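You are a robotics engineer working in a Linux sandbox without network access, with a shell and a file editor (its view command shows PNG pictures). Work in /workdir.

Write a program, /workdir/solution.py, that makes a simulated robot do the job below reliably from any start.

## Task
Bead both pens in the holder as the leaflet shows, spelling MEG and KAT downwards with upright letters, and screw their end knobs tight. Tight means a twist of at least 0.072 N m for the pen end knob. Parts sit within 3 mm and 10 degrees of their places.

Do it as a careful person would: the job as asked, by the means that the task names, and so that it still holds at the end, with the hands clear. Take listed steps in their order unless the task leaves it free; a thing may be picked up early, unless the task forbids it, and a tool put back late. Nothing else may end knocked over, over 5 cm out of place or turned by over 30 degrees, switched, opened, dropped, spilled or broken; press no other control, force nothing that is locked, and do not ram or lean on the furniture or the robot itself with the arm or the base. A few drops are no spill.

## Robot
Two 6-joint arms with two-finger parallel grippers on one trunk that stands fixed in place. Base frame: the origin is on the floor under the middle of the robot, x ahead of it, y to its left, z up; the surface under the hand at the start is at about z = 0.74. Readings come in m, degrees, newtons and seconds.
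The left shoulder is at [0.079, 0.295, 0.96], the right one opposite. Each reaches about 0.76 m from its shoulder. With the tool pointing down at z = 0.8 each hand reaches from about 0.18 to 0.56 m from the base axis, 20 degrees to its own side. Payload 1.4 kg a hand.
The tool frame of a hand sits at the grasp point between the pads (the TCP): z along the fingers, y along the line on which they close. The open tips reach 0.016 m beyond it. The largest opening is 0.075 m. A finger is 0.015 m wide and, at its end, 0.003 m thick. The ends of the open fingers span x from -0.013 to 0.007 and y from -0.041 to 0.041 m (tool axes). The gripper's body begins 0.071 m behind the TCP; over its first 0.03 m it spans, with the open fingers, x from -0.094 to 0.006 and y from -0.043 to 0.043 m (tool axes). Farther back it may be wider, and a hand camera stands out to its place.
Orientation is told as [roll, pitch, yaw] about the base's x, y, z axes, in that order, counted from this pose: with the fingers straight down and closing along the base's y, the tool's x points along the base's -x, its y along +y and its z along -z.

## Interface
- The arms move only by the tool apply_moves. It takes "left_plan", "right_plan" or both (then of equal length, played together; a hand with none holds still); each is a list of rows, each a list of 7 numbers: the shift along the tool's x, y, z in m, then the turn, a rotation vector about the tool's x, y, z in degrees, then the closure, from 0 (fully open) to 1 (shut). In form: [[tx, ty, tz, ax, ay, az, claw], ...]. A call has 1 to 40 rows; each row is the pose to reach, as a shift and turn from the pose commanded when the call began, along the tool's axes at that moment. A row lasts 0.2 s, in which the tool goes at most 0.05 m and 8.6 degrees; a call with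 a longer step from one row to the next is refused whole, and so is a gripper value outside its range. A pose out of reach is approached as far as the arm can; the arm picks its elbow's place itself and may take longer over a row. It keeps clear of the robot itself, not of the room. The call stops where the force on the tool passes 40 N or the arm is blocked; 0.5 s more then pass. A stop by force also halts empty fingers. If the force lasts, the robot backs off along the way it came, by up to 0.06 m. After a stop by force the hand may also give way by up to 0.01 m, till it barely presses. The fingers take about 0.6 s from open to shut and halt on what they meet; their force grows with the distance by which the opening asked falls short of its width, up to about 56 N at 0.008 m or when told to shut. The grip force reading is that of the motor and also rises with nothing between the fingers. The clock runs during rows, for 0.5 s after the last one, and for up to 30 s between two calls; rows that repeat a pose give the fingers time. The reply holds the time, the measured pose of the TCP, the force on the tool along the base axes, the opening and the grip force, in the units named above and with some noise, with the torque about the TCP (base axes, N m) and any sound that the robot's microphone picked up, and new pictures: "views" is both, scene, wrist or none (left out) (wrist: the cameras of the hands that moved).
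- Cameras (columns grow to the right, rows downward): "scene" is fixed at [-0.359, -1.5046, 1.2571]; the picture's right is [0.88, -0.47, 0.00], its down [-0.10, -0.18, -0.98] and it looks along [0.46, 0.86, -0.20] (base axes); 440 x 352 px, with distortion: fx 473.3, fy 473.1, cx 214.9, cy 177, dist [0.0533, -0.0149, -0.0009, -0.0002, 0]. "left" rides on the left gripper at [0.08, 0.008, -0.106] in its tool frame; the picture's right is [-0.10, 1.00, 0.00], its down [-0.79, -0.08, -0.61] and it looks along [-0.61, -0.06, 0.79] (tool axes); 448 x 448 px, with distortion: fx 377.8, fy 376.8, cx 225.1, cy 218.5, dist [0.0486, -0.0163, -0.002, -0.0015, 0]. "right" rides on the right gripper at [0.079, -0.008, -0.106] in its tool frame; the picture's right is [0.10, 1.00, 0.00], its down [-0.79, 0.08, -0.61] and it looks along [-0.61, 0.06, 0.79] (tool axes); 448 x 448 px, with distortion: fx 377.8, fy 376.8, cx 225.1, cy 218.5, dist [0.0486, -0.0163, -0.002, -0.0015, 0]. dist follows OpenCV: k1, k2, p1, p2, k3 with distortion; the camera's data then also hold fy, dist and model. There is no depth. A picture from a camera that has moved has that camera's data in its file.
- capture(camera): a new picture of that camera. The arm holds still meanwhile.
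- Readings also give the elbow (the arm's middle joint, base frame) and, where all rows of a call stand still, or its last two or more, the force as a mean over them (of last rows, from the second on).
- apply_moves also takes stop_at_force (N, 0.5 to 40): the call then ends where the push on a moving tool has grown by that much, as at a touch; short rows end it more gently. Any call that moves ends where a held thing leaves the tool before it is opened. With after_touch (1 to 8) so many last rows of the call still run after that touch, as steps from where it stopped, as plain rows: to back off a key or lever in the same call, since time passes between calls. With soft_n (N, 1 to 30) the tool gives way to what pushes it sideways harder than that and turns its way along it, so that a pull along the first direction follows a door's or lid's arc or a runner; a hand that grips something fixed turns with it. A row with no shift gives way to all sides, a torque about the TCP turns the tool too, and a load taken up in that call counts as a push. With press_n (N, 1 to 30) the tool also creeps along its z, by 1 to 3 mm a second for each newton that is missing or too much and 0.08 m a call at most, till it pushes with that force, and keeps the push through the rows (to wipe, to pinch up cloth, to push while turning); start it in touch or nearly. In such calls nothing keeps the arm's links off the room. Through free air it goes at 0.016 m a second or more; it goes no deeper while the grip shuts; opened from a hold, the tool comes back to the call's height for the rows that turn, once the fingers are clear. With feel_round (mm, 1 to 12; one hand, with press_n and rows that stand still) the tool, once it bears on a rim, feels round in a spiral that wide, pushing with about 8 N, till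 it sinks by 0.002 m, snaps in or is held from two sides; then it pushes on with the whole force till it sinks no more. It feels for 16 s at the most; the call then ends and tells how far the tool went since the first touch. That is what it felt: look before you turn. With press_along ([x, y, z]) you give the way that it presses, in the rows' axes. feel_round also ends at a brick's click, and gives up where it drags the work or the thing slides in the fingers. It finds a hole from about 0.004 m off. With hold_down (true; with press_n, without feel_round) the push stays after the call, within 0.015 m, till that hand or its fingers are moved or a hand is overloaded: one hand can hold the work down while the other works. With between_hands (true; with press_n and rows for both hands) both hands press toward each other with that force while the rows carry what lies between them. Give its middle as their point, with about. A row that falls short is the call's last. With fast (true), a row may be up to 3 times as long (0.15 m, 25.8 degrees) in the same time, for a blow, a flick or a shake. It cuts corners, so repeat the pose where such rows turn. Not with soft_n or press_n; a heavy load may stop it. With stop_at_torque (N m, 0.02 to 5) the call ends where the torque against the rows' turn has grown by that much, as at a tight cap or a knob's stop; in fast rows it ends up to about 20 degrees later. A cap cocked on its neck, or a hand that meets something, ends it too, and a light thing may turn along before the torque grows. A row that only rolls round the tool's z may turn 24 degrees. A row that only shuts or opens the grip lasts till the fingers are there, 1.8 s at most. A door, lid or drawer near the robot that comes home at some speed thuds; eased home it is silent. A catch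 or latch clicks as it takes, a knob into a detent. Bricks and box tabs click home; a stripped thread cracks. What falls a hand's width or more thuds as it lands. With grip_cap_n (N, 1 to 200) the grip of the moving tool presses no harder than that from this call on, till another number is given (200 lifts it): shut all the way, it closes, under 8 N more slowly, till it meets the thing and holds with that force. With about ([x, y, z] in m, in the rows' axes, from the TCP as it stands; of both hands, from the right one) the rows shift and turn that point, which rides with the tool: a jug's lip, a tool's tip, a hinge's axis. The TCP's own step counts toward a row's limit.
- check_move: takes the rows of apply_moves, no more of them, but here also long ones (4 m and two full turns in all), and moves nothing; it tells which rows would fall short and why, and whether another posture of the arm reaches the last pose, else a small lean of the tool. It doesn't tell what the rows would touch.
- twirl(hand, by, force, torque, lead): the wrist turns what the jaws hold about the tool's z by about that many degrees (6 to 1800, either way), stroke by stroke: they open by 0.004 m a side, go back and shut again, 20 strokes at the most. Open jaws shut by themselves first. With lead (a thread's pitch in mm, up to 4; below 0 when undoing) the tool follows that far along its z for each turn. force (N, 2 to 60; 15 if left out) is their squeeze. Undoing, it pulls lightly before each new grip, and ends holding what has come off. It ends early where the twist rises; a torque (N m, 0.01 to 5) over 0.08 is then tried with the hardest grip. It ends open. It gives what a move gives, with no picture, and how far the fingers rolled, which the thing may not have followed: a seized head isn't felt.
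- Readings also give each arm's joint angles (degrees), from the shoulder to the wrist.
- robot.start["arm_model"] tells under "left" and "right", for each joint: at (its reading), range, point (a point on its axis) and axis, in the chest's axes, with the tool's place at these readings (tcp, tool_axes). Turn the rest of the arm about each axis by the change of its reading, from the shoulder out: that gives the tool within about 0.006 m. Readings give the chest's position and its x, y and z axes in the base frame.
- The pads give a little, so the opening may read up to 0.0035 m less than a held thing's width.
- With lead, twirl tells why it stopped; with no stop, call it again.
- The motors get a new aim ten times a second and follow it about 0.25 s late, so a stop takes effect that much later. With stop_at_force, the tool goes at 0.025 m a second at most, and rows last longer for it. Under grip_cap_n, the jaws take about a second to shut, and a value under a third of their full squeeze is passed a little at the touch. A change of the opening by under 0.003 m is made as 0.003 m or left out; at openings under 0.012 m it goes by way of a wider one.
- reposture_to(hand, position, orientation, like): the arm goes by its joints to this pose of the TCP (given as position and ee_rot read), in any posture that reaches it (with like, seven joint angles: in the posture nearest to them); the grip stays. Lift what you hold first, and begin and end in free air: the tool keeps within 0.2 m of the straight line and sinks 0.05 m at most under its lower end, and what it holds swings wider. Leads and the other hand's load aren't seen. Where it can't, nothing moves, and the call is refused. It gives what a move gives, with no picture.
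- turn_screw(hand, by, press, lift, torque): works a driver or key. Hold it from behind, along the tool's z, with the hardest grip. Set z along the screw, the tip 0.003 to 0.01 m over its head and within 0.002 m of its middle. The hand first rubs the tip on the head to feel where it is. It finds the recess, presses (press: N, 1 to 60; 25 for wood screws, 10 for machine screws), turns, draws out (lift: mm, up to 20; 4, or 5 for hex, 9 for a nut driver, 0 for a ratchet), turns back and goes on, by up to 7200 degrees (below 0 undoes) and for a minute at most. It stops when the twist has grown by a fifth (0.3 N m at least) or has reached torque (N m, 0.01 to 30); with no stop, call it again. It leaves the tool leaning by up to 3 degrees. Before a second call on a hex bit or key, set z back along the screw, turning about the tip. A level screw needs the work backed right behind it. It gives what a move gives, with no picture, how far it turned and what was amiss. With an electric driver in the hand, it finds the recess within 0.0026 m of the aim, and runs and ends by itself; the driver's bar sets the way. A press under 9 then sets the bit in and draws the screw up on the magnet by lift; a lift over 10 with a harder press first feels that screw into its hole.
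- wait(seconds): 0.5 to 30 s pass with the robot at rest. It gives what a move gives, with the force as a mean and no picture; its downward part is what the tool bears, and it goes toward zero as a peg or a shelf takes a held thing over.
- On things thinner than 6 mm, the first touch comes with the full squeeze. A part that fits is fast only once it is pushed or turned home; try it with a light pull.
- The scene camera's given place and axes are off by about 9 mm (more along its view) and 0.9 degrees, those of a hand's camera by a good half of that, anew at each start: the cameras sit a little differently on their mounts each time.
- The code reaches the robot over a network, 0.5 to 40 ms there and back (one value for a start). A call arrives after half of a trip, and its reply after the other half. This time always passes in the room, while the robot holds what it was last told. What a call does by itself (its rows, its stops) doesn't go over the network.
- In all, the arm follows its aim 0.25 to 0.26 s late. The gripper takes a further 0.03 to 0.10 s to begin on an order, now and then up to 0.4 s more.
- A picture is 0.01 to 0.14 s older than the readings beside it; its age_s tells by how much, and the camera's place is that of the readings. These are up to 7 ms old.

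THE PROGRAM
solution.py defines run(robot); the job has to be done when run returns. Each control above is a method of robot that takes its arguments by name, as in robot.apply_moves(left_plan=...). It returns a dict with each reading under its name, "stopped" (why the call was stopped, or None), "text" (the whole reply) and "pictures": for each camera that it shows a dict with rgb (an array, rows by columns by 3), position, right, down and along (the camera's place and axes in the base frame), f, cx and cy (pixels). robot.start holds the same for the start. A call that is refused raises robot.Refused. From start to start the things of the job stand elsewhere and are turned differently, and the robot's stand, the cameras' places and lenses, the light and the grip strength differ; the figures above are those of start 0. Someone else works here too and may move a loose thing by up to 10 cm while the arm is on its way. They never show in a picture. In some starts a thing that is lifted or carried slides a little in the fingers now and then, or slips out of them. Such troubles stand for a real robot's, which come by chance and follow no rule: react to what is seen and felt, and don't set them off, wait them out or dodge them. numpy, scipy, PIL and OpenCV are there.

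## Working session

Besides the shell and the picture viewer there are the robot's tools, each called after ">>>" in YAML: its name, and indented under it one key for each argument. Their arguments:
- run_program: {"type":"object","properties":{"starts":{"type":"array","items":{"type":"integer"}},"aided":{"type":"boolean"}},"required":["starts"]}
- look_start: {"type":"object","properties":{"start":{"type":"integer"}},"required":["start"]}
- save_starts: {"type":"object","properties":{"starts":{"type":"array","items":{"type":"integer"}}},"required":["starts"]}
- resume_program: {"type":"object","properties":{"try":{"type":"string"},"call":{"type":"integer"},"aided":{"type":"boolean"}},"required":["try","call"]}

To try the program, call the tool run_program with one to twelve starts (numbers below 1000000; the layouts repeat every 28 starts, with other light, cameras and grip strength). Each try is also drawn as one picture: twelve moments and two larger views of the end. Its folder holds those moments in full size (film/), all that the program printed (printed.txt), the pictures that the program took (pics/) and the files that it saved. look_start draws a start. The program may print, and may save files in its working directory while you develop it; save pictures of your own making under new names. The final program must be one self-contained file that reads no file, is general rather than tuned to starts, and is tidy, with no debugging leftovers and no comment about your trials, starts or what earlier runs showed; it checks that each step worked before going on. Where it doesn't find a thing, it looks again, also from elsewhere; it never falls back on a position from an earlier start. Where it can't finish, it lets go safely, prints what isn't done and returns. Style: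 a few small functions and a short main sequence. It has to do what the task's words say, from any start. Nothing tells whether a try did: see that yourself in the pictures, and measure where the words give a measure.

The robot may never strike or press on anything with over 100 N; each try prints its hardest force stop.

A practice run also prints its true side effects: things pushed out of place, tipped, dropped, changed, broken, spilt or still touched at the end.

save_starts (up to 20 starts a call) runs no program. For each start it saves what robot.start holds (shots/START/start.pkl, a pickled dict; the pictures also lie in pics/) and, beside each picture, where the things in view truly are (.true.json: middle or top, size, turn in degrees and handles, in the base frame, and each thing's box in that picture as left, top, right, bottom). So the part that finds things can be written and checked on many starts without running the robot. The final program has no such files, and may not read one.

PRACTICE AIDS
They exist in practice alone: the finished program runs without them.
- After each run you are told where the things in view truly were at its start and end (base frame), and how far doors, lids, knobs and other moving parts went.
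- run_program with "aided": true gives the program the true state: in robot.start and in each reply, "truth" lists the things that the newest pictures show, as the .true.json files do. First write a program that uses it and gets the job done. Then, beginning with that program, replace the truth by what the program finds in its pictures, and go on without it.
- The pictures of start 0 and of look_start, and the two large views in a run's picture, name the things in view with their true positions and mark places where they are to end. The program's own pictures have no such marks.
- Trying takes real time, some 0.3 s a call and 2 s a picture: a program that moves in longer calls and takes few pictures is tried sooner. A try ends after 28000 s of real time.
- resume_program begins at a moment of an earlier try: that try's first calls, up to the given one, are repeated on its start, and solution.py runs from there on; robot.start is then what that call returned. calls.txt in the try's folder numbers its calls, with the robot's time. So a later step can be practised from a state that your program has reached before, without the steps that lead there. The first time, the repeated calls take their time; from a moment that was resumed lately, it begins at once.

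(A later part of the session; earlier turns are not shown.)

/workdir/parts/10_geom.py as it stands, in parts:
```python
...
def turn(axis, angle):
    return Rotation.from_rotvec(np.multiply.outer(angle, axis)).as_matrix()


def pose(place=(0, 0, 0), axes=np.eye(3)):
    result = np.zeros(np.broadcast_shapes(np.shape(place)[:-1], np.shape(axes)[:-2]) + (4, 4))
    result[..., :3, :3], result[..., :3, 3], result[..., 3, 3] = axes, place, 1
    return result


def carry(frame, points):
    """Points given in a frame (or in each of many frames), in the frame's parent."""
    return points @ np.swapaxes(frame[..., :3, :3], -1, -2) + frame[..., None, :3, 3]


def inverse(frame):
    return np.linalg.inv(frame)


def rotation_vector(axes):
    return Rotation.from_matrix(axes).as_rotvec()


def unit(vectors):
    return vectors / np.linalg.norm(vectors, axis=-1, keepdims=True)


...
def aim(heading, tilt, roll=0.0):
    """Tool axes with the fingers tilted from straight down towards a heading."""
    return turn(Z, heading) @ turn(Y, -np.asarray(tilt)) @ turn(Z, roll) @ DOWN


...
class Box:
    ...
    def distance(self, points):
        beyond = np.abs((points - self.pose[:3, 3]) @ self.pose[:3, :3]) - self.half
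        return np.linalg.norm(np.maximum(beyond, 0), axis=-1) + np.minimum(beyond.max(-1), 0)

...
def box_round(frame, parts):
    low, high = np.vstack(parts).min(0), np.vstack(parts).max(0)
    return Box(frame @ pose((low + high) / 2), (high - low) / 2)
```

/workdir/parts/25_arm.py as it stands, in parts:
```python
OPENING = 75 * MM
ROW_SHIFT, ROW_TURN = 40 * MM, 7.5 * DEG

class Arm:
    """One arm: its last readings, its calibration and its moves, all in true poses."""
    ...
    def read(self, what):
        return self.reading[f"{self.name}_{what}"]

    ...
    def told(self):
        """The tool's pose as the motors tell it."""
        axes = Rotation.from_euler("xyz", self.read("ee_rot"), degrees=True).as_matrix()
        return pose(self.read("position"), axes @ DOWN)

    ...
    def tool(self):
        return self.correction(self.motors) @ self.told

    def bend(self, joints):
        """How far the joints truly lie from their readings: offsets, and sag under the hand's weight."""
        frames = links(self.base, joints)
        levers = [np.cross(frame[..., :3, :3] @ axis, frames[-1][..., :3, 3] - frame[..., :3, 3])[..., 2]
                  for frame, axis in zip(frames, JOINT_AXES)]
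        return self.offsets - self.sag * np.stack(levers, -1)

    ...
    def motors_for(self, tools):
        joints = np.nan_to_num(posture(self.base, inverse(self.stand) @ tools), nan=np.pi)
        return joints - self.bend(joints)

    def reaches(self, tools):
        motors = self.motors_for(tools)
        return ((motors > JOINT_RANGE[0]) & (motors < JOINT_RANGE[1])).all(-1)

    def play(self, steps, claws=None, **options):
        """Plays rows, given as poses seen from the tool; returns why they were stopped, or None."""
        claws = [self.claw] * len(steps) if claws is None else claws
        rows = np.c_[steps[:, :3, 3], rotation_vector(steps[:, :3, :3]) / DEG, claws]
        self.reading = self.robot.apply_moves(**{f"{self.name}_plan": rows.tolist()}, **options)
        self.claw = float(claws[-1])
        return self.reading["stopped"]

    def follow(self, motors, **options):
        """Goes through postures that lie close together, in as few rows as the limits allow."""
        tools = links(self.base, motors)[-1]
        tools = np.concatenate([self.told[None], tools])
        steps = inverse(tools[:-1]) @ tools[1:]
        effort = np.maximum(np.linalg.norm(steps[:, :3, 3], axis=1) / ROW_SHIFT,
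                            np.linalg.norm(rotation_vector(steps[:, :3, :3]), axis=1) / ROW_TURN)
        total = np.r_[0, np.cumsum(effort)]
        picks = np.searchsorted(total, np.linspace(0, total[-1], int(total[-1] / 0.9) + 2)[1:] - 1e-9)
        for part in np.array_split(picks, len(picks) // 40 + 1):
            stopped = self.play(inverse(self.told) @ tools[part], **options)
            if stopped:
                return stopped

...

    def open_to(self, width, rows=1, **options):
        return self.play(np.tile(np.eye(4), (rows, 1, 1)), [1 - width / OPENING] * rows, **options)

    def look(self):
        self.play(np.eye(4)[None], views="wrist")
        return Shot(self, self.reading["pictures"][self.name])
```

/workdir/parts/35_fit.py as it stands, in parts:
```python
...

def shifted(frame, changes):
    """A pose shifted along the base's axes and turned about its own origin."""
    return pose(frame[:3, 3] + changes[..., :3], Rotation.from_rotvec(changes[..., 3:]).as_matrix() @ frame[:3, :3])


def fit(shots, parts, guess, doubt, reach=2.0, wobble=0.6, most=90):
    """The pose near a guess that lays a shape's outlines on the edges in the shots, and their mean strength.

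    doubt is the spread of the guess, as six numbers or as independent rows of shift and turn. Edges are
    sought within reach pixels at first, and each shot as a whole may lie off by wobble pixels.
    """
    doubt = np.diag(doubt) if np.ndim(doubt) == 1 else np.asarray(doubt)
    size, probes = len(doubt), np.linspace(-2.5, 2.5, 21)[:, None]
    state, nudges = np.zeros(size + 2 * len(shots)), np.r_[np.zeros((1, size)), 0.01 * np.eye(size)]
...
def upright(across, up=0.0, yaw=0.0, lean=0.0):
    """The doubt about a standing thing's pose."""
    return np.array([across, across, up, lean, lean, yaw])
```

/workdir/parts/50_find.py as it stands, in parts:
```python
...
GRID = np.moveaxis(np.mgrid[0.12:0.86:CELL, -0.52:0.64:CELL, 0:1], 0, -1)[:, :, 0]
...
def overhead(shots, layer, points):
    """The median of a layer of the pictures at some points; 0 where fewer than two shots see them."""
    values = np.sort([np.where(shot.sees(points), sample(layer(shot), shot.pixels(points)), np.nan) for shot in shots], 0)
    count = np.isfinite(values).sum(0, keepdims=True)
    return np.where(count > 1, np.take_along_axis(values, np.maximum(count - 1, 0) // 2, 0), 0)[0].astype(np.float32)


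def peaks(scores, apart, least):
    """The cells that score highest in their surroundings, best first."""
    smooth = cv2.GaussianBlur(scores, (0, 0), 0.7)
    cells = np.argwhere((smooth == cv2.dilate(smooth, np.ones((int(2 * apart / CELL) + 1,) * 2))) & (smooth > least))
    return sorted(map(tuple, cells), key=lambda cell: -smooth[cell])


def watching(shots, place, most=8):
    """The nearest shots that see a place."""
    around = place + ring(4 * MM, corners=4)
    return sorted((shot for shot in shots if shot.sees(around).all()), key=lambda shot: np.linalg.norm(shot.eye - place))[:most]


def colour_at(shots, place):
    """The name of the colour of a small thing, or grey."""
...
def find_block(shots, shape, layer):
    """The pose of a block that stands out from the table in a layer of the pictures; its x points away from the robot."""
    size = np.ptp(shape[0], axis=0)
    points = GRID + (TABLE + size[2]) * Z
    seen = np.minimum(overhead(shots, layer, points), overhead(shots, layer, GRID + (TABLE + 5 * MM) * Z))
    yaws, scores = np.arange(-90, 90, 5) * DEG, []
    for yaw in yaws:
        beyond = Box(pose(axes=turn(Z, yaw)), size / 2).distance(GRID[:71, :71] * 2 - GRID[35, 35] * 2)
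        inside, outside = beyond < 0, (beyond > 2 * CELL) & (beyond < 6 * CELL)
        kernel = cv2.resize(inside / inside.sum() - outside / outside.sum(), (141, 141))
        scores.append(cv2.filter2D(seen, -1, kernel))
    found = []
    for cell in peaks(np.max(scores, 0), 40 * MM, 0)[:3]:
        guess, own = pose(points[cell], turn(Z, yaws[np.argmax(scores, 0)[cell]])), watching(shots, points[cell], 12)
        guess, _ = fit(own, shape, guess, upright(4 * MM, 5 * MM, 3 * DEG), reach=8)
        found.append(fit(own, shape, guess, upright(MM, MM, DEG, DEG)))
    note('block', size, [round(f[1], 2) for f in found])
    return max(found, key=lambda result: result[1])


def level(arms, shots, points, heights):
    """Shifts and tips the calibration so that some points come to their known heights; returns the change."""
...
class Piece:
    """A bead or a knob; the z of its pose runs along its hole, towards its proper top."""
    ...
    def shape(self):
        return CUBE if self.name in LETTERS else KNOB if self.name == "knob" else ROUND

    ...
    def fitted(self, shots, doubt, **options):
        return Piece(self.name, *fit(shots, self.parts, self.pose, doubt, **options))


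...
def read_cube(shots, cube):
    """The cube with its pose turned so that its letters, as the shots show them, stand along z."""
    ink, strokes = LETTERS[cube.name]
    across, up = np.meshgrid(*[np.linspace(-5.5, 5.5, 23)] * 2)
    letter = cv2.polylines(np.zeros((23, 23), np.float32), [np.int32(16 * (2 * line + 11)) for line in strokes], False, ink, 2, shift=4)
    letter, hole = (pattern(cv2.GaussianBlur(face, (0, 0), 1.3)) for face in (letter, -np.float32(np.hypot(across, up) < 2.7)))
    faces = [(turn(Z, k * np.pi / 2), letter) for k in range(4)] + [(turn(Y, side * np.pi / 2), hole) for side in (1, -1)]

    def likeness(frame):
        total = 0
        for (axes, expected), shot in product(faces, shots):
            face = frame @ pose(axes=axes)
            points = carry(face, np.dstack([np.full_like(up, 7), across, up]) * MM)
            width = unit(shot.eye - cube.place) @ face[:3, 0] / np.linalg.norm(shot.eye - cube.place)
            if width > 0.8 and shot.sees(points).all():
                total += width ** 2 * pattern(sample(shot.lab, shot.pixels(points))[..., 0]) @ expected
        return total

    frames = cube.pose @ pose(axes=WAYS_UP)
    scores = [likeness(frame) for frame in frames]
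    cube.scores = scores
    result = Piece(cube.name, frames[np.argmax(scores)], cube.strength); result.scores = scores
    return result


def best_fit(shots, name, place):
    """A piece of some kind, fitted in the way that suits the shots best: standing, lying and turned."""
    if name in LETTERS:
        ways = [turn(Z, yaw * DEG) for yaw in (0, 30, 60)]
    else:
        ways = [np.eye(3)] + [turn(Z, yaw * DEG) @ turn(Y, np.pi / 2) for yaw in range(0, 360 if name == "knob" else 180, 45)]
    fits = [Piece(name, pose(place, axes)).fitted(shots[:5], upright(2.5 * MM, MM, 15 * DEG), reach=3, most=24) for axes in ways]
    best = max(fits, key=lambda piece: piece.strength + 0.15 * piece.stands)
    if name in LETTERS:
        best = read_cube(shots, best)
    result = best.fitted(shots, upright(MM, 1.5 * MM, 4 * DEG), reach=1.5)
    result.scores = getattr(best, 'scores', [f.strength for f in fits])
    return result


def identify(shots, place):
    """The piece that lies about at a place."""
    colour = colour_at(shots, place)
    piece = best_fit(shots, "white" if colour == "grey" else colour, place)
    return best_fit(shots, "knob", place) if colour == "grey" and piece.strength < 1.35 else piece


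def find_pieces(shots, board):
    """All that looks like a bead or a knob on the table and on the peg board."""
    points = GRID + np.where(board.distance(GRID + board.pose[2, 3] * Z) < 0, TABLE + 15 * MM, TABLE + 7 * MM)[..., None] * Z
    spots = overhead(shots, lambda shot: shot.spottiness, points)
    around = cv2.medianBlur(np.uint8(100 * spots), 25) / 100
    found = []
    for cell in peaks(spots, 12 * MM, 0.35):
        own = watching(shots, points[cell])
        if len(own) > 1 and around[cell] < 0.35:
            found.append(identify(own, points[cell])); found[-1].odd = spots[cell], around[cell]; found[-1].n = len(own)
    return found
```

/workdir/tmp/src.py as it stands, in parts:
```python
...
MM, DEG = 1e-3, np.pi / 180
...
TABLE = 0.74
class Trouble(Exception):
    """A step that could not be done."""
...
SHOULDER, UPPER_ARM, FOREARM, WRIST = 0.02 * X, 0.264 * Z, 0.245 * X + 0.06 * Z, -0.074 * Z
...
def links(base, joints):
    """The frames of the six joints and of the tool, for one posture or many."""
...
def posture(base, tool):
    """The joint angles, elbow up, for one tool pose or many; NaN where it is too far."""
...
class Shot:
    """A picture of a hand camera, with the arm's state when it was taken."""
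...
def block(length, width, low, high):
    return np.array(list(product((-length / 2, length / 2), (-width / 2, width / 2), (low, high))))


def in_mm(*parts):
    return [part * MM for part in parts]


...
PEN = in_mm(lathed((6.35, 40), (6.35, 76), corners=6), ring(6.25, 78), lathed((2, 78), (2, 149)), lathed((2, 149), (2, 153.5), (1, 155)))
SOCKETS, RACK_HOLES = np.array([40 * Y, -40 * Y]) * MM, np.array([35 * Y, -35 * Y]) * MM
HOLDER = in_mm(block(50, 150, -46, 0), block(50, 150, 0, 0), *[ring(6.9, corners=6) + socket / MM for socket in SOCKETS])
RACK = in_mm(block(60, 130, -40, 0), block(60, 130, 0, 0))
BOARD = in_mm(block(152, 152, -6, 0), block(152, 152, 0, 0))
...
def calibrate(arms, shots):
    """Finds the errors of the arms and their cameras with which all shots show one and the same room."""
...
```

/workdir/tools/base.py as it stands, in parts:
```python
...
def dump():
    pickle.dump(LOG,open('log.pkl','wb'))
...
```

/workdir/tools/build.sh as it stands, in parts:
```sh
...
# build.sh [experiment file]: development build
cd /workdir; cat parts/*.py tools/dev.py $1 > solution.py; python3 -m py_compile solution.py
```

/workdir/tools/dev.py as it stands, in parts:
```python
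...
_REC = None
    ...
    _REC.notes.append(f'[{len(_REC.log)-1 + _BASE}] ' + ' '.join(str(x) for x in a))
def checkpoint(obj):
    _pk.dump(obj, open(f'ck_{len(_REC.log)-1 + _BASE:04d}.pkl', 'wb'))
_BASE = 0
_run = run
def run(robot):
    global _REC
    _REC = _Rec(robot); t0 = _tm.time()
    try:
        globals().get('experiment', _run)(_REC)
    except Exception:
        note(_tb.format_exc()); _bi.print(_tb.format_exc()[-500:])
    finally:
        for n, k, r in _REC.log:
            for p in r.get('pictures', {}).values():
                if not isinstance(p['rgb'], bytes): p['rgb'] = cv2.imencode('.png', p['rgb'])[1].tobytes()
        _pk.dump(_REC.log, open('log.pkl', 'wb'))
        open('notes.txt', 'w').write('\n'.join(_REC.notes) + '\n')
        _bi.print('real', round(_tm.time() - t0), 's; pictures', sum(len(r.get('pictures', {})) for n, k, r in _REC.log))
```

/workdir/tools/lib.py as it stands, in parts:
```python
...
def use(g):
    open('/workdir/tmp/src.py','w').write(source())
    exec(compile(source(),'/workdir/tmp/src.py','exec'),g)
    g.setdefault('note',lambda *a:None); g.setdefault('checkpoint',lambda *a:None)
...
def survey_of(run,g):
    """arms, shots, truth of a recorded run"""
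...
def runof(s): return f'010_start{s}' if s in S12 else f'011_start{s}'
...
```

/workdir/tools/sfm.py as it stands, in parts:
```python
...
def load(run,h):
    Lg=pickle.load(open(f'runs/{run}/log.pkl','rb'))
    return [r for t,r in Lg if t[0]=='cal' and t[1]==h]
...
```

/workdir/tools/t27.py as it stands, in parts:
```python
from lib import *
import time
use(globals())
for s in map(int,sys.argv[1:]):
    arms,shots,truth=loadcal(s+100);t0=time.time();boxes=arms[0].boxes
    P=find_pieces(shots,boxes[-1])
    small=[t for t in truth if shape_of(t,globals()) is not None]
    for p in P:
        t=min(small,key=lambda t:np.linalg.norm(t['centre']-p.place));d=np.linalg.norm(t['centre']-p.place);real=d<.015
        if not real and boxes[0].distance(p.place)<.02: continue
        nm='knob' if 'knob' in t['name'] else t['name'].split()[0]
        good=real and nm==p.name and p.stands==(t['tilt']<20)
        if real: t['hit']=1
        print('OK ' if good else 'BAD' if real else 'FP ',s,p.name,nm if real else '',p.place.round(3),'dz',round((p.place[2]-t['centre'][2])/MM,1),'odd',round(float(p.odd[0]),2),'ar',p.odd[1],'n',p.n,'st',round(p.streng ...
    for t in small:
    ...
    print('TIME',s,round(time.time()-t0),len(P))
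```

```bash
cd /workdir
python3 - <<'E'
p='parts/25_arm.py';s=open(p).read()
a=s.index('    def follow(');b=s.index('    def open_to(')
s=s[:a]+'''    def follow(self, motors, pace=1.0, **options):
        """Goes through postures that lie close together, at a share of the greatest pace."""
        tools = links(self.base, motors)[-1]
        tools = np.concatenate([self.told[None], tools])
        steps = inverse(tools[:-1]) @ tools[1:]
        effort = np.maximum(np.linalg.norm(steps[:, :3, 3], axis=1) / ROW_SHIFT,
                            np.linalg.norm(rotation_vector(steps[:, :3, :3]), axis=1) / ROW_TURN)
        total = np.r_[0, np.cumsum(effort)]
        picks = np.searchsorted(total, np.linspace(0, total[-1], int(total[-1] / pace) + 2)[1:] - 1e-9)
        for part in np.array_split(picks, len(picks) // 40 + 1):
            stopped = self.play(inverse(self.told) @ tools[part], **options)
            if stopped:
                return stopped

    def glide(self, tool, **options):
        """Goes to a pose by the joints."""
        return self.follow(np.linspace(self.motors, self.motors_for(tool), 200), **options)

    def line(self, tool, pace=0.25, **options):
        """Goes straight to a pose."""
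        return self.follow(self.motors_for(between(self.tool, tool, 200)), pace, **options)

    def settle(self, tool, within=0.5 * MM):
        """Goes straight to a pose, and again while the soft joints leave the tool off it."""
        for _ in range(4):
            self.line(tool)
            if np.linalg.norm((self.tool - tool)[:3, 3]) < within:
                break

'''+s[b:]
s=s.replace('ROW_SHIFT, ROW_TURN = 40 * MM, 7.5 * DEG','ROW_SHIFT, ROW_TURN = 36 * MM, 7 * DEG')
open(p,'w').write(s)
p='parts/35_fit.py';s=open(p).read()
a=s.index('def shifted(');b=s.index('def fit(')
sh=s[a:b];s=s[:a]+s[b:];open(p,'w').write(s)
p='parts/10_geom.py';s=open(p).read()
s=s.replace('def unit(',sh+'''def difference(start, end):
    """The change that takes one pose to another."""
    return np.r_[end[:3, 3] - start[:3, 3], rotation_vector(end[:3, :3] @ start[:3, :3].T)]


def between(start, end, count):
    return shifted(start, np.linspace(0, 1, count + 1)[1:, None] * difference(start, end))


def raised(frame, height):
    return pose(height * Z) @ frame


def yaw_of(frame):
    return np.arctan2(frame[1, 0], frame[0, 0])


def unit(''')
open(p,'w').write(s)
p='tools/dev.py';s=open(p).read()
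s=s.replace('''def checkpoint(obj):
    _pk.dump(obj, open(f'ck_{len(_REC.log)-1 + _BASE:04d}.pkl', 'wb'))
''','''import sys as _sys, types as _ty
def _register():
    m = _ty.ModuleType('sol'); m.__dict__.update(globals()); _sys.modules['sol'] = m
    for c in list(globals().values()):
        if isinstance(c, type) and c.__module__ == globals().get('__name__', 'builtins') and c.__name__ in ('Arm', 'Shot', 'Box', 'Piece', 'Bench', 'Pen', 'Grasp'): c.__module__ = 'sol'
class _P(_pk.Pickler):
    def persistent_id(s, o): return 'robot' if isinstance(o, _Rec) else None
class _U(_pk.Unpickler):
    def persistent_load(s, i): return _REC
def checkpoint(obj, tag=''):
    _register(); n = len(_REC.log)-1 + _BASE
    _P(open(f'ck_{n:04d}.pkl', 'wb')).dump(obj); note('checkpoint', tag)
def restore(run, n):
    global _BASE
    _register(); _BASE = n
    return _U(open(f'/workdir/runs/{run}/ck_{n:04d}.pkl', 'rb')).load()
def truth(name):
    return [t for n, k, r in _REC.log[-1:] for t in r.get('truth', []) if name in t['name']]
Shot.__getstate__ = lambda s: {k: v for k, v in s.__dict__.items() if k not in ('lab', 'slopes', 'clear', 'spottiness')}
''')
s=s.replace('''        for n, k, r in _REC.log:
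            for p in''','''        _REC.log = _REC.log
        for n, k, r in _REC.log:
            for p in''').replace("        _REC.log = _REC.log\n","")
open(p,'w').write(s)
p='tools/lib.py';s=open(p).read()
s+='''def loadck(run,n,g):
    import types
    m=types.ModuleType('sol');m.__dict__.update(g);sys.modules['sol']=m
    class U(pickle.Unpickler):
        def persistent_load(s,i): return None
    return U(open(f'/workdir/runs/{run}/ck_{n:04d}.pkl','rb')).load()
'''
open(p,'w').write(s)
p='parts/50_find.py';s=open(p).read()
s=s[:s.index('def find_pieces(')]
s=s.replace("    note('block', size, [round(f[1], 2) for f in found])\n","")
s=s.replace('''    cube.scores = scores
    result = Piece(cube.name, frames[np.argmax(scores)], cube.strength); result.scores = scores
    return result
''','''    return Piece(cube.name, frames[np.argmax(scores)], cube.strength)
''').replace('''    scores = [likeness(frame) for frame in frames]
    return Piece(cube.name, frames[np.argmax(scores)], cube.strength)''','''    return Piece(cube.name, max(frames, key=likeness), cube.strength)''')
s=s.replace('''    result = best.fitted(shots, upright(MM, 1.5 * MM, 4 * DEG), reach=1.5)
    result.scores = getattr(best, 'scores', [f.strength for f in fits])
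    return result
''','''    return best.fitted(shots, upright(MM, 1.5 * MM, 4 * DEG), reach=1.5)
''')
open(p,'w').write(s)
E
cat > parts/55_bench.py <<'E'
# ---------------------------------------------------------------- what is known of the bench

BOARD_TOP = TABLE + 8 * MM
BEAM = Box(pose((0.045, 0, 0.823)), np.array([0.12, 0.44, 0.033]))


class Bench:
    """The arms, and where the things are."""

    def __init__(self, robot):
        self.arms = self.left, self.right = Arm(robot, "left"), Arm(robot, "right")
        self.holder = self.rack = self.board = None
        self.pens, self.pieces, self.clutter = {}, [], []

    def find_blocks(self, shots):
        shapes = (HOLDER, RACK, BOARD)
        frames = [find_block(shots, shape, layer)[0] for shape, layer in zip(shapes, (woodness, woodness, lightness))]
        corners = np.vstack([carry(frame, shape[1]) for frame, shape in zip(frames, shapes)])
        change = level(self.arms, shots, corners, np.repeat([TABLE + np.ptp(shape[0][:, 2]) for shape in shapes], 8))
        self.holder, self.rack, self.board = [pose((change @ frame)[:3, 3], turn(Z, yaw_of(frame))) for frame in frames]
        for arm in self.arms:
            arm.screens[:] = [box_round(self.holder, HOLDER), box_round(self.rack, RACK)]

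    def floor(self, points):
        """The height of what things stand on at some points."""
        flat = points * [1, 1, 0] + self.board[2, 3] * Z
        return np.where(box_round(self.board, BOARD).distance(flat) < MM, BOARD_TOP, TABLE)

    def find_pens(self, shots):
        for hole in carry(self.rack, RACK_HOLES):
            guess = pose(hole - 34 * MM * Z, self.rack[:3, :3] @ turn(Z, 30 * DEG))
            own = watching(shots, hole + 25 * MM * Z)
            frame, strength = fit(own, PEN, guess, upright(0.7 * MM, MM, 0, 2 * DEG), reach=4)
            self.pens[colour_at(own, hole + 20 * MM * Z)] = frame
            note('pen', list(self.pens)[-1], frame[:3, 3], frame[:3, 2], round(strength, 2))

    def find_pieces(self, shots):
        """Notes all that looks like a bead or a knob, and where the table is cluttered with other things."""
        points = GRID + (self.floor(GRID) + 7 * MM)[..., None] * Z
        spots = overhead(shots, lambda shot: shot.spottiness, points)
        busy = cv2.medianBlur(np.uint8(100 * spots), 25) / 100 - np.median(spots[spots > 0])
        self.pieces, self.clutter = [], []
        for cell in peaks(spots, 12 * MM, 0.6):
            own = watching(shots, points[cell])
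            if busy[cell] > 0.1:
                self.clutter.append(points[cell])
            elif len(own) > 1 and self.tabs.distance(points[cell]) > 5 * MM:
                self.pieces.append(identify(own, points[cell]))

    @property
    def tabs(self):
        return box_round(self.holder, in_mm(block(24, 194, -46, -39)))

    def obstacles(self, but=None):
        boxes = [BEAM, self.tabs, box_round(self.holder, HOLDER), box_round(self.rack, RACK), box_round(raised(self.board, 2 * MM), BOARD)]
        boxes += [box_round(frame, in_mm(block(17, 17, 0, 165))) for name, frame in self.pens.items() if name != but]
        boxes += [box_round(piece.pose, piece.shape) for piece in self.pieces if piece is not but]
        return boxes + [Box(pose(place), np.full(3, 15 * MM)) for place in self.clutter]


E
cat > parts/60_travel.py <<'E'
# ---------------------------------------------------------------- keeping clear of things

# The hand as balls: x, y, z and radius in the tool's frame.
FINGER_BALLS = np.vstack([np.interp([0, 0.07, 0.16, 0.28, 0.45, 0.7, 1], [0, 1], [0, 1])[:, None] * np.subtract(root, tip) + tip
                          for tip, root in [((3.5, 1, 11.5, 3), (-6, 12, -55, 14)), ((1, 1, 11.5, 3), (-32, 12, -55, 14)),
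                                            ((-1.5, 1, 11.5, 3), (-62, 12, -55, 14))]]) * MM
BODY_BALLS = np.array([(x, y, -88, 23) for x in (-15, -44, -75) for y in (-27, 0, 27)]
                      + [(-44, 0, -125, 40), (-44, 0, -166, 40), (-95, 0, -170, 36), (86, 0, -114, 21), (55, 0, -122, 14), (25, 0, -126, 14)]) * MM
HIGH = 0.97


def clearance(arm, motors, boxes, width, load=np.zeros((0, 4))):
    """How far the hand, its load and the forearm keep from the boxes and (but for the fingertips) the table, in each posture."""
    frames = [arm.stand @ frame for frame in links(arm.base, motors + arm.bend(motors))]
    fingers = [(FINGER_BALLS + [0, width / 2, 0, 0]) * [1, side, 1, 1] for side in (1, -1)]
    balls = np.vstack([BODY_BALLS, load, *fingers])
    forearm = np.linspace(0.4, 1, 5)[:, None] * FOREARM
    centres = np.concatenate([carry(frames[-1], balls[:, :3]), carry(frames[2], forearm), carry(frames[3], WRIST[None] / 2)], -2)
    radii = np.r_[balls[:, 3], [35 * MM] * 6]
    gaps = (centres[..., 2] - TABLE - radii)[..., radii > 8 * MM].min(-1)
    for box in boxes:
        gaps = np.minimum(gaps, (box.distance(centres) - radii).min(-1))
    return gaps


def lifted(arm, tool, height):
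    """A pose above the given one, drawn in towards the arm as far as its reach asks."""
    inwards = unit((arm.base - tool[:3, 3]) * [1, 1, 0])
    shifts = np.linspace(0, 0.2, 21)[:, None] * inwards + max(height - tool[2, 3], 0) * Z
    choices = pose(shifts) @ tool
    return choices[np.argmax(arm.reaches(choices))] if arm.reaches(choices).any() else tool


def travel(bench, arm, goal, but=None, load=np.zeros((0, 4))):
    """Takes the tool to a pose by the way that best keeps clear of everything."""
    start, boxes, ways = arm.tool, bench.obstacles(but), []
    for leaving, arriving in product((0, 0.84, HIGH, HIGH + 0.1), repeat=2):
        stops = [arm.motors, *arm.motors_for(np.array([lifted(arm, start, leaving), lifted(arm, goal, arriving), goal]))]
        motors = np.vstack([np.linspace(a, b, 100) for a, b in zip(stops, stops[1:])])
        gaps = clearance(arm, motors[::5], boxes, arm.read("grip_width"), load)
        lengths = np.linalg.norm(np.diff(np.r_[motors[::5], motors[-1:]], axis=0), axis=1)
        ways.append((lengths @ (1 + 300 * np.exp(-gaps / (7 * MM))), gaps.min(), motors))
    _, gap, motors = min(ways, key=lambda way: way[0])
    note('travel', arm.name, goal[:3, 3].round(3), 'gap', round(gap / MM))
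    stopped = arm.follow(motors)
    if stopped:
        raise Trouble(f"the {arm.name} arm was stopped on its way: {stopped}")


def park(bench, arm):
    travel(bench, arm, pose((0.2, 0.3 * arm.side, 1.06), aim(0, 15 * DEG)))


E
cat > parts/58_survey.py <<'E'
# ---------------------------------------------------------------- the first look round

# For the left arm: x, y and z of the tool, its heading, tilt and roll in degrees, and the closure.
SURVEY = np.array([(0.24, 0.22, 0.99, 0, 0, 0, 0.9), (0.22, 0.26, 1.0, 35, 0, 0, 0.25), (0.38, 0.26, 0.965, 15, 0, 0, 0.25),
                   (0.5, 0.25, 0.96, 10, 15, 0, 0.25), (0.44, 0.27, 0.96, -10, 25, 25, 0.9), (0.45, 0.28, 0.96, -55, 10, 0, 0.25),
                   (0.52, 0.2, 0.955, -25, 12, 0, 0.25), (0.56, 0.1, 0.96, -15, 32, 0, 0.9), (0.48, 0.06, 0.96, 0, 20, -25, 0.25),
                   (0.36, -0.02, 0.96, 30, 12, 0, 0.25), (0.41, 0.12, 0.955, -10, 0, 0, 0.25), (0.33, 0.15, 0.98, -20, 42, 0, 0.9),
                   (0.3, 0.1, 0.97, 40, 8, 0, 0.9), (0.25, 0.05, 0.99, 0, 0, 0, 0.25), (0.27, 0.24, 0.98, -45, 5, 0, 0.25)])


def survey(arm, views):
    shots = []
    for x, y, z, heading, tilt, roll, arm.claw in views:
        arm.glide(pose((x, y * arm.side, z), aim(heading * arm.side * DEG, tilt * DEG, roll * arm.side * DEG)))
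        shots.append(arm.look())
    arm.glide(pose((0.2, 0.3 * arm.side, 1.06), aim(0, 15 * DEG)))
    return shots


def take_stock(bench):
    shots = survey(bench.right, []) + survey(bench.left, SURVEY) + survey(bench.right, SURVEY)
    calibrate(bench.arms, shots)
    bench.find_blocks(shots)
    bench.find_pens(shots)
    bench.find_pieces(shots)
    for p in bench.pieces: note('piece', p.name, p.place, 'up', p.pose[2, 2].round(1), round(p.strength, 2))
    return shots


E
cat > tools/e1.py <<'E'
def experiment(robot):
    bench=Bench(robot);shots=take_stock(bench)
    checkpoint((bench,shots),'stock')
    a=bench.left
    for tilt,xy in ((0,(.33,.0)),(30,(.36,-.06)),(30,(.56,.32))):
        a.claw=.85
        g=pose((*xy,TABLE+.03),aim(-30*DEG if xy[1]<.2 else 0,tilt*DEG))
        if clearance(a,a.motors_for(raised(g,-.012))[None],bench.obstacles(),.012)[0]<.005: note('skip',xy);continue
        travel(bench,a,g);a.settle(g)
        for k in range(9):
            a.line(raised(g,-.006-.002*k),pace=.05);note('down',tilt,k,((a.tool[:3,3]-[*xy,TABLE])/MM).round(1),a.read('force'),a.reading['stopped'])
            if a.tool[2,3]-(g[2,3]-.006-.002*k)>.003: break
        a.look();a.line(raised(g,.02))
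    park(bench,a)
E
tools/build.sh tools/e1.py; python3 - <<'E'
import sys;sys.path.insert(0,'/workdir/tools')
from lib import *
import time
note=print
use(globals())
arms,shots,truth=survey_of(runof(5),globals())
b=Bench.__new__(Bench);b.arms=b.left,b.right=arms;b.pens={}
t=time.time();calibrate(arms,shots);b.find_blocks(shots);b.find_pens(shots);b.find_pieces(shots);print(time.time()-t,[(p.name,round(p.strength,2)) for p in b.pieces],len(b.clutter))
a=b.left;a.follow=lambda m:None;t=time.time();travel(b,a,pose((.33,0,.77),aim(-.5,0)));print(time.time()-t)
E
```

```text
finger strength 1.64
finger strength 1.61
calibration 2219 3467 0.118 play 0.6
left [ 0.3702  0.3655 -0.4046  1.8097 -1.5484  1.9485] [ 0.      0.0214  0.002   0.0139  0.0158 -0.    ] [  88.2396   10.0976 -117.9593]
right [-0.315   0.2819  0.5685 -3.3203  0.7398  0.7951] [ 0.      0.0238  0.0001  0.0149  0.0161 -0.    ] [  88.3604   -9.835  -110.1982]
pen pink [0.4475 0.2249 0.746 ] [-0.0037 -0.0035  1.    ] 1.35
pen teal [0.3794 0.2104 0.7457] [-0.0027  0.0338  0.9994] 1.51
22.99203085899353 [('purple', np.float64(2.0)), ('orange', np.float64(1.73)), ('red', np.float64(1.77)), ('white', np.float64(1.77)), ('white', np.float64(1.7)), ('yellow', np.float64(1.91)), ('blue', np.float64(1.7)), ('teal', np.float64(1.54)), ('green', np.float64(1.73)), ('pink', np.float64(1.53)), ('black', np.float64(1.13)), ('black', np.float64(1.1)), ('knob', np.float64(1.0)), ('yellow', np.float64(1.34)), ('knob', np.float64(0.91)), ('orange', np.float64(0.83))] 27
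travel left [0.33 0.   0.77] gap 48
0.24200177192687988
```

>>> run_program:
  starts: [32,37,38,51,55]
  aided: true

```text
start 32: the program ran to its end; ended at 152 s after 99 calls; force stops 0; side effects: none; picture: runs/012_start32/film.png
truly, at the start (base frame, m): pink pen middle [0.487, 0.189, 0.823], turned -118.0 degrees; white round bead middle [0.563, 0.163, 0.747], turned -47.0 degrees; green letter bead middle [0.584, -0.262, 0.747], turned -109.0 degrees; yellow letter bead middle [0.465, -0.25, 0.755], turned -6.0 degrees; red letter bead middle [0.689, -0.008, 0.747], turned 20.0 degrees; white round bead middle [0.317, -0.274, 0.747], turned 109.0 degrees; teal pen middle [0.427, 0.225, 0.823], turned -118.0 degrees; black round bead middle [0.627, 0.01, 0.747], turned -83.0 degrees; blue letter bead middle [0.368, -0.231, 0.747], turned -16.0 degrees; purple letter bead middle [0.563, 0.026, 0.747], turned -143.0 degrees; orange letter bead middle [0.443, -0.329, 0.747], turned -20.0 degrees; black round bead middle [0.491, 0.123, 0.747], turned -176.0 degrees; pen end knob middle [0.429, -0.134, 0.756], turned 94.0 degrees; pen end knob middle [0.437, -0.248, 0.756], turned 94.0 degrees; teal round bead middle [0.47, -0.169, 0.755], turned 94.0 degrees; pen rack middle [0.456, 0.206, 0.76], turned -118.0 degrees
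truly, at the end (base frame, m): pink pen middle [0.487, 0.189, 0.823], turned -118.0 degrees; white round bead middle [0.563, 0.163, 0.747], turned -47.0 degrees; green letter bead middle [0.584, -0.262, 0.747], turned -109.0 degrees; yellow letter bead middle [0.465, -0.25, 0.755], turned -6.0 degrees; red letter bead middle [0.689, -0.008, 0.747], turned 20.0 degrees; white round bead middle [0.317, -0.274, 0.747], turned 109.0 degrees; teal pen middle [0.427, 0.225, 0.823], turned -118.0 degrees; black round bead middle [0.627, 0.01, 0.747], turned -83.0 degrees; blue letter bead middle [0.368, -0.231, 0.747], turned -16.0 degrees; orange letter bead middle [0.443, -0.329, 0.747], turned -20.0 degrees; black round bead middle [0.491, 0.123, 0.747], turned -176.0 degrees; pen end knob middle [0.429, -0.134, 0.756], turned 94.0 degrees; pen end knob middle [0.437, -0.248, 0.756], turned 94.0 degrees; pen rack middle [0.456, 0.206, 0.76], turned -118.0 degrees; teal round bead middle [0.47, -0.169, 0.755], turned 94.0 degrees; bead peg board middle [0.49, -0.187, 0.746], turned -86.0 degrees
real 235 s; pictures 36

start 37: the program ran to its end; ended at 146 s after 95 calls; force stops 0; side effects: none; picture: runs/012_start37/film.png
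truly, at the start (base frame, m): pink pen middle [0.269, 0.578, 0.823], turned -24.0 degrees; white round bead middle [0.372, 0.18, 0.747], turned 119.0 degrees; green letter bead middle [0.498, 0.071, 0.747], turned 116.0 degrees; yellow letter bead middle [0.605, 0.173, 0.747], turned -159.0 degrees; red letter bead middle [0.599, 0.288, 0.747], turned 150.0 degrees; white round bead middle [0.64, 0.267, 0.747], turned -142.0 degrees; teal pen middle [0.239, 0.516, 0.823], turned -24.0 degrees; black round bead middle [0.508, 0.251, 0.755], turned 37.0 degrees; blue letter bead middle [0.324, 0.199, 0.747], turned 9.0 degrees; purple letter bead middle [0.551, 0.397, 0.747], turned -135.0 degrees; orange letter bead middle [0.448, 0.126, 0.747], turned -27.0 degrees; black round bead middle [0.446, 0.346, 0.747], turned -62.0 degrees; pen end knob middle [0.425, 0.216, 0.756], turned 135.0 degrees; pen end knob middle [0.482, 0.139, 0.756], turned -104.0 degrees; pen rack middle [0.255, 0.546, 0.76], turned -24.0 degrees; teal round bead middle [0.479, 0.216, 0.755], turned 135.0 degrees
truly, at the end (base frame, m): pink pen middle [0.269, 0.578, 0.823], turned -24.0 degrees; white round bead middle [0.372, 0.18, 0.747], turned 119.0 degrees; green letter bead middle [0.498, 0.071, 0.747], turned 116.0 degrees; yellow letter bead middle [0.605, 0.173, 0.747], turned -159.0 degrees; red letter bead middle [0.599, 0.288, 0.747], turned 150.0 degrees; white round bead middle [0.64, 0.267, 0.747], turned -142.0 degrees; black round bead middle [0.508, 0.251, 0.755], turned 37.0 degrees; blue letter bead middle [0.324, 0.199, 0.747], turned 9.0 degrees; purple letter bead middle [0.551, 0.397, 0.747], turned -135.0 degrees; orange letter bead middle [0.448, 0.126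, 0.747], turned -27.0 degrees; black round bead middle [0.446, 0.346, 0.747], turned -62.0 degrees; pen end knob middle [0.425, 0.216, 0.756], turned 135.0 degrees; pen end knob middle [0.482, 0.139, 0.756], turned -104.0 degrees; teal round bead middle [0.479, 0.216, 0.755], turned 135.0 degrees; bead peg board middle [0.506, 0.216, 0.746], turned -45.0 degrees
real 212 s; pictures 35

start 38: the program ran to its end; ended at 159 s after 111 calls; force stops 0; side effects: none; picture: runs/012_start38/film.png
truly, at the start (base frame, m): pink pen middle [0.472, 0.21, 0.823], turned -80.0 degrees; white round bead middle [0.483, 0.037, 0.747], turned 99.0 degrees; green letter bead middle [0.378, -0.115, 0.747], turned -81.0 degrees; yellow letter bead middle [0.452, -0.224, 0.747], turned 176.0 degrees; red letter bead middle [0.651, 0.118, 0.747], turned 61.0 degrees; white round bead middle [0.715, -0.117, 0.747], turned -143.0 degrees; teal pen middle [0.404, 0.201, 0.823], turned -80.0 degrees; black round bead middle [0.581, 0.283, 0.747], turned 6.0 degrees; blue letter bead middle [0.394, -0.037, 0.747], turned 173.0 degrees; purple letter bead middle [0.375, 0.11, 0.747], turned 121.0 degrees; orange letter bead middle [0.778, -0.179, 0.747], turned 65.0 degrees; black round bead middle [0.386, 0.001, 0.747], turned -12.0 degrees; pen end knob middle [0.645, -0.004, 0.748], turned 44.0 degrees; pen end knob middle [0.581, -0.137, 0.756], turned 170.0 degrees; pen rack middle [0.438, 0.204, 0.76], turned -80.0 degrees; brown leather cuff middle [0.58, -0.362, 0.759], turned 0.0 degrees
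truly, at the end (base frame, m): pink pen middle [0.472, 0.21, 0.823], turned -80.0 degrees; white round bead middle [0.483, 0.037, 0.747], turned 99.0 degrees; green letter bead middle [0.378, -0.115, 0.747], turned -81.0 degrees; yellow letter bead middle [0.452, -0.224, 0.747], turned 176.0 degrees; red letter bead middle [0.651, 0.118, 0.747], turned 61.0 degrees; white round bead middle [0.715, -0.117, 0.747], turned -143.0 degrees; teal pen middle [0.404, 0.201, 0.823], turned -80.0 degrees; black round bead middle [0.581, 0.283, 0.747], turned 6.0 degrees; blue letter bead middle [0.394, -0.037, 0.747], turned 173.0 degrees; purple letter bead middle [0.375, 0.11, 0.747], turned 121.0 degrees; orange letter bead middle [0.778, -0.179, 0.747], turned 65.0 degrees; black round bead middle [0.386, 0.001, 0.747], turned -12.0 degrees; pen end knob middle [0.645, -0.004, 0.748], turned 44.0 degrees; pen end knob middle [0.581, -0.137, 0.756], turned 170.0 degrees; pen rack middle [0.438, 0.204, 0.76], turned -80.0 degrees
real 239 s; pictures 36

start 51: the program ran to its end; ended at 159 s after 109 calls; force stops 0; side effects: none; picture: runs/012_start51/film.png
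truly, at the start (base frame, m): pink pen middle [0.534, 0.185, 0.823], turned -85.0 degrees; white round bead middle [0.453, 0.102, 0.747], turned 71.0 degrees; green letter bead middle [0.353, -0.309, 0.747], turned -114.0 degrees; yellow letter bead middle [0.627, -0.196, 0.747], turned 103.0 degrees; red letter bead middle [0.579, -0.034, 0.747], turned 42.0 degrees; white round bead middle [0.349, -0.19, 0.747], turned -78.0 degrees; teal pen middle [0.464, 0.182, 0.823], turned -85.0 degrees; black round bead middle [0.674, 0.038, 0.747], turned 6.0 degrees; blue letter bead middle [0.476, -0.328, 0.747], turned 7.0 degrees; purple letter bead middle [0.373, -0.11, 0.747], turned -80.0 degrees; orange letter bead middle [0.692, -0.227, 0.747], turned -92.0 degrees; black round bead middle [0.329, -0.138, 0.747], turned -138.0 degrees; pen end knob middle [0.354, 0.019, 0.748], turned -19.0 degrees; pen end knob middle [0.453, -0.262, 0.756], turned 90.0 degrees; pen rack middle [0.499, 0.182, 0.76], turned -85.0 degrees; brown leather cuff middle [0.53, -0.462, 0.759], turned 0.0 degrees
truly, at the end (base frame, m): pink pen middle [0.534, 0.185, 0.823], turned -85.0 degrees; white round bead middle [0.453, 0.102, 0.747], turned 71.0 degrees; green letter bead middle [0.353, -0.309, 0.747], turned -114.0 degrees; yellow letter bead middle [0.627, -0.196, 0.747], turned 103.0 degrees; red letter bead middle [0.579, -0.034, 0.747], turned 42.0 degrees; white round bead middle [0.349, -0.19, 0.747], turned -78.0 degrees; teal pen middle [0.464, 0.182, 0.823], turned -85.0 degrees; black round bead middle [0.674, 0.038, 0.747], turned 6.0 degrees; blue letter bead middle [0.476, -0.328, 0.747], turned 7.0 degrees; purple letter bead middle [0.373, -0.11, 0.747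], turned -80.0 degrees; orange letter bead middle [0.692, -0.227, 0.747], turned -92.0 degrees; black round bead middle [0.329, -0.138, 0.747], turned -138.0 degrees; pen end knob middle [0.354, 0.019, 0.748], turned -19.0 degrees; pen end knob middle [0.453, -0.262, 0.756], turned 90.0 degrees; pen rack middle [0.499, 0.182, 0.76], turned -85.0 degrees; teal round bead middle [0.491, -0.186, 0.755], turned 90.0 degrees
real 242 s; pictures 36

start 55: the program ran to its end; ended at 158 s after 110 calls; force stops 0; side effects: none; picture: runs/012_start55/film.png
truly, at the start (base frame, m): pink pen middle [0.515, 0.157, 0.823], turned -108.0 degrees; white round bead middle [0.567, 0.06, 0.747], turned -146.0 degrees; green letter bead middle [0.355, -0.295, 0.747], turned -132.0 degrees; yellow letter bead middle [0.387, -0.197, 0.747], turned 137.0 degrees; red letter bead middle [0.427, 0.03, 0.747], turned -63.0 degrees; white round bead middle [0.638, -0.191, 0.747], turned -88.0 degrees; teal pen middle [0.45, 0.181, 0.823], turned -108.0 degrees; black round bead middle [0.388, 0.043, 0.747], turned 13.0 degrees; blue letter bead middle [0.31, -0.137, 0.747], turned -61.0 degrees; purple letter bead middle [0.627, -0.027, 0.747], turned 167.0 degrees; orange letter bead middle [0.644, -0.326, 0.747], turned 63.0 degrees; black round bead middle [0.576, -0.079, 0.747], turned -62.0 degrees; pen end knob middle [0.478, -0.161, 0.756], turned 76.0 degrees; pen end knob middle [0.468, -0.244, 0.756], turned 90.0 degrees; pen rack middle [0.482, 0.168, 0.76], turned -108.0 degrees; teal round bead middle [0.507, -0.168, 0.755], turned 90.0 degrees
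truly, at the end (base frame, m): pink pen middle [0.515, 0.157, 0.823], turned -108.0 degrees; white round bead middle [0.567, 0.06, 0.747], turned -146.0 degrees; green letter bead middle [0.355, -0.295, 0.747], turned -132.0 degrees; yellow letter bead middle [0.387, -0.197, 0.747], turned 137.0 degrees; red letter bead middle [0.427, 0.03, 0.747], turned -63.0 degrees; white round bead middle [0.638, -0.191, 0.747], turned -88.0 degrees; teal pen middle [0.45, 0.181, 0.823], turned -108.0 degrees; black round bead middle [0.388, 0.043, 0.747], turned 13.0 degrees; blue letter bead middle [0.31, -0.137, 0.747], turned -61.0 degrees; purple letter bead middle [0.627, -0.027, 0.747], turned 167.0 degrees; orange letter bead middle [0.644, -0.326, 0.747], turned 63.0 degrees; black round bead middle [0.576, -0.079, 0.747], turned -62.0 degrees; pen end knob middle [0.478, -0.161, 0.756], turned 76.0 degrees; pen end knob middle [0.468, -0.244, 0.756], turned 90.0 degrees; pen rack middle [0.482, 0.168, 0.76], turned -108.0 degrees
real 248 s; pictures 36
```

```bash
cd /workdir; grep -v '^\[[0-9]*\] \(piece\|left\|right\|finger\)' runs/012_start55/notes.txt; for s in 32 37 38 51; do echo == $s; grep 'calib\|pen \|skip\|Err' runs/012_start$s/notes.txt; grep down runs/012_start$s/notes.txt | awk '{printf "%s ", $0; print ""}' | sed 's/.*down//' | awk '$2>=5' | cut -c1-60 | paste - - - ; grep piece runs/012_start$s/notes.txt | awk '{printf "%s:%s:%s ",$3,$(NF-1),$NF}'; echo; done
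```

```text
[63] calibration 2248 3704 0.143 play 0.61
[63] pen teal [0.4443 0.1737 0.7465] [0.0193 0.0381 0.9991] 1.36
[63] pen pink [0.5114 0.152  0.7461] [-0.0059  0.0079  1.    ] 1.25
[63] checkpoint stock
[63] travel left [0.33 0.   0.77] gap 24
[68] down 0 0 [ 0.1 -0.1 26.8] [-0.3, 1.0, 0.8] None
[69] down 0 1 [ 0.7 -0.1 21. ] [-1.2, 0.5, 0.8] None
[70] down 0 2 [-0.3  0.1 19.6] [2.0, -2.5, -2.0] None
[71] down 0 3 [ 0.3 -0.3 19.6] [-3.1, 3.3, 1.0] None
[72] down 0 4 [ 0.7 -0.2 15.9] [-1.0, 1.8, 1.7] None
[73] down 0 5 [ 0.3  0.  15. ] [-1.1, 1.1, 3.8] None
[74] down 0 6 [-0.2  0.2 14.4] [5.0, -4.4, 10.0] None
[75] down 0 7 [-0.3  0.3 13.4] [-1.9, 2.1, 14.5] None
[77] travel left [ 0.36 -0.06  0.77] gap 46
[83] down 30 0 [ 0.1 -0.4 25.2] [-1.0, 2.8, 2.0] None
[84] down 30 1 [-0.1  0.2 22.8] [0.1, -0.2, 1.7] None
[85] down 30 2 [-0.2 -0.8 19.3] [-1.8, 2.2, 1.2] None
[86] down 30 3 [ 0.   0.1 17.6] [-3.4, 4.5, 2.2] None
[87] down 30 4 [ 0.4  0.2 17.1] [-1.5, 0.9, 2.0] None
[88] down 30 5 [ 0.  -0.1 15.7] [-0.9, 0.4, 4.9] None
[89] down 30 6 [-1.  -0.3 14.2] [-4.8, 7.6, 14.8] None
[90] down 30 7 [ 0.   1.3 13. ] [-4.7, 4.4, 23.7] None
[91] down 30 8 [-0.6  1.8 10.8] [-10.3, 9.6, 30.6] None
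[93] travel left [0.56 0.32 0.77] gap 46
[99] down 30 0 [-0.1 -1.3 25.4] [-0.2, 0.1, 3.5] None
[100] down 30 1 [-0.2  0.6 22.8] [-0.1, -0.6, 1.6] None
[101] down 30 2 [ 0.1 -0.2 19.6] [-2.5, -0.1, 1.9] None
[102] down 30 3 [ 0.3 -0.6 18. ] [-3.4, -0.7, 1.0] None
[103] down 30 4 [-0.1 -0.6 16.9] [-2.3, 0.4, -0.2] None
[104] down 30 5 [ 0.3  0.2 15.2] [4.3, 0.8, 3.7] None
[105] down 30 6 [-0.1 -0.9 14. ] [0.6, 0.5, 9.3] None
[106] down 30 7 [-0.6  0.4 12.4] [-5.0, -1.0, 20.2] None
[107] down 30 8 [-1.   1.  11.3] [-11.4, -1.0, 26.8] None
[109] travel left [0.2  0.3  1.06] gap 58
== 32
[63] calibration 2577 3990 0.135 play 0.68
[63] pen teal [0.4187 0.2258 0.7467] [0.0324 0.0356 0.9988] 1.15
[63] pen pink [0.4816 0.1927 0.746 ] [0.0008 0.0115 0.9999] 1.14
 0 5 [-0.7 -0.7 16.9] [-1.0, 2.0, 10.0] None 	 0 6 [-1.  -0.2 15.6] [-1.0, 2.7, 18.3] None 	 30 5 [-0.1  0.6 16.8] [-8.0, 9.5, 23.0] None 
 30 6 [-0.2  1.  16. ] [-8.1, 8.9, 30.3] None 		
blue:1.0:1.61 green:0.0:1.42 white:1.0:1.56 yellow:1.0:1.66 white:1.0:1.54 orange:1.0:1.71 teal:1.0:1.45 pink:1.0:1.5 purple:1.0:1.64 red:1.0:1.48 white:1.0:1.57 knob:1.0:0.96 yellow:0.0:0.9 black:1.0:1.12 knob:1.0:0.87 black:1.0:0.89 white:0.0:1.43 orange:0.0:0.85 orange:0.0:0.63 knob:0.0:1.43 
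== 37
[63] calibration 3881 4884 0.134 play 0.6
[63] pen orange [0.3582 0.3851 0.7303] [-0.0078 -0.0094  0.9999] 0.11
[63] pen yellow [0.4068 0.3354 0.7264] [-0.0012  0.0068  1.    ] 0.32
[94] skip (0.56, 0.32)
 0 5 [-0.3  0.5 13.6] [-3.8, 4.2, 0.7] None 	 0 6 [ 0.9 -1.2 12.5] [-2.4, 3.1, 0.9] None 	 0 7 [ 0.  -1.  11.8] [1.4, -2.3, 4.0] None 
 0 8 [ 0.1 -0.5 11. ] [5.1, -4.3, 11.0] None 	 30 5 [ 0.1 -0.1 14.8] [-0.2, 1.4, 1.6] None 	 30 6 [-0.1 -0.1 12.3] [-0.2, 0.0, 3.1] None 
 30 7 [-0.3 -0.  11.6] [-2.8, 4.5, 7.4] None 	 30 8 [ 0.5  0.9 10.6] [-4.4, 4.0, 15.3] None 	
blue:1.0:1.55 orange:1.0:1.79 black:1.0:1.47 white:1.0:1.6 white:1.0:1.59 teal:1.0:1.44 purple:1.0:1.48 green:1.0:1.69 yellow:1.0:1.71 pink:1.0:1.44 red:1.0:1.6 black:0.0:0.85 knob:0.0:0.68 knob:1.0:0.89 
== 38
[63] calibration 1691 2808 0.139 play 0.67
[63] pen pink [0.4728 0.2083 0.7453] [-0.0009 -0.0023  1.    ] 1.44
[63] pen teal [0.4037 0.1962 0.7453] [0.0001 0.0396 0.9992] 1.51
 0 5 [ 0.2  0.7 13.7] [-3.4, 3.8, 1.8] None 	 0 6 [-0.3 -0.1 13.5] [1.5, -1.4, 4.4] None 	 0 7 [-0.7  0.1 12.6] [-1.0, 2.2, 10.6] None 
 0 8 [-0.3  1.  11.7] [3.0, -3.1, 18.0] None 	 30 5 [ 1.   0.8 14.3] [0.1, -1.2, 4.1] None 	 30 6 [-0.2  0.2 13.8] [0.3, -0.5, 9.0] None 
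 30 7 [-0.8  0.7 12.6] [-2.9, 3.9, 16.7] None 	 30 8 [-0.5  1.  11.4] [-8.6, 9.9, 26.3] None 	 30 5 [-0.6 -1.  15.2] [-1.7, 0.4, 2.6] None 
 30 6 [-0.8  0.2 14.3] [-7.5, -0.6, 9.8] None 	 30 7 [-1.1  0.2 12.9] [-6.0, 0.0, 18.7] None 	 30 8 [-1.4  1.  11.4] [-8.8, -1.4, 26.9] None 
purple:1.0:1.93 black:1.0:1.65 red:1.0:1.86 blue:1.0:1.78 teal:1.0:1.67 pink:1.0:1.67 orange:1.0:1.79 yellow:1.0:1.72 green:1.0:1.81 white:1.0:1.88 black:1.0:1.35 white:1.0:1.44 knob:0.0:0.96 black:1.0:0.95 knob:1.0:0.95 
== 51
[63] calibration 2552 4069 0.118 play 0.7
[63] pen pink [0.5514 0.1876 0.7466] [-0.0107  0.0022  0.9999] 1.25
[63] pen teal [0.4813 0.1812 0.7456] [0.0031 0.04   0.9992] 1.37
 0 5 [ 0.6 -0.5 14.5] [0.3, 0.2, 1.5] None 	 0 6 [ 0.4 -0.5 14.2] [-2.2, 2.9, 5.0] None 	 0 7 [ 0.1  0.  13.5] [2.0, -1.7, 10.7] None 
 30 5 [ 0.3  0.3 14.8] [1.3, -2.4, 5.3] None 	 30 6 [ 0.   0.2 14. ] [-2.8, 4.9, 10.6] None 	 30 7 [-0.3  0.4 13.4] [-3.6, 4.7, 17.1] None 
 30 5 [ 0.2 -0.6 15.2] [-1.0, 0.1, 5.6] None 	 30 6 [-0.2  0.  14.4] [-2.5, 0.4, 12.1] None 	 30 7 [-0.2  0.7 13.4] [-11.7, 0.3, 18.7] None 
white:1.0:1.96 purple:1.0:1.88 white:1.0:1.77 yellow:1.0:2.03 green:1.0:1.77 blue:1.0:1.83 black:1.0:1.54 teal:1.0:1.53 pink:1.0:1.71 orange:1.0:1.78 red:1.0:1.73 knob:1.0:0.89 black:1.0:1.21 yellow:0.0:1.02 knob:1.0:0.92 orange:0.0:0.66 
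```

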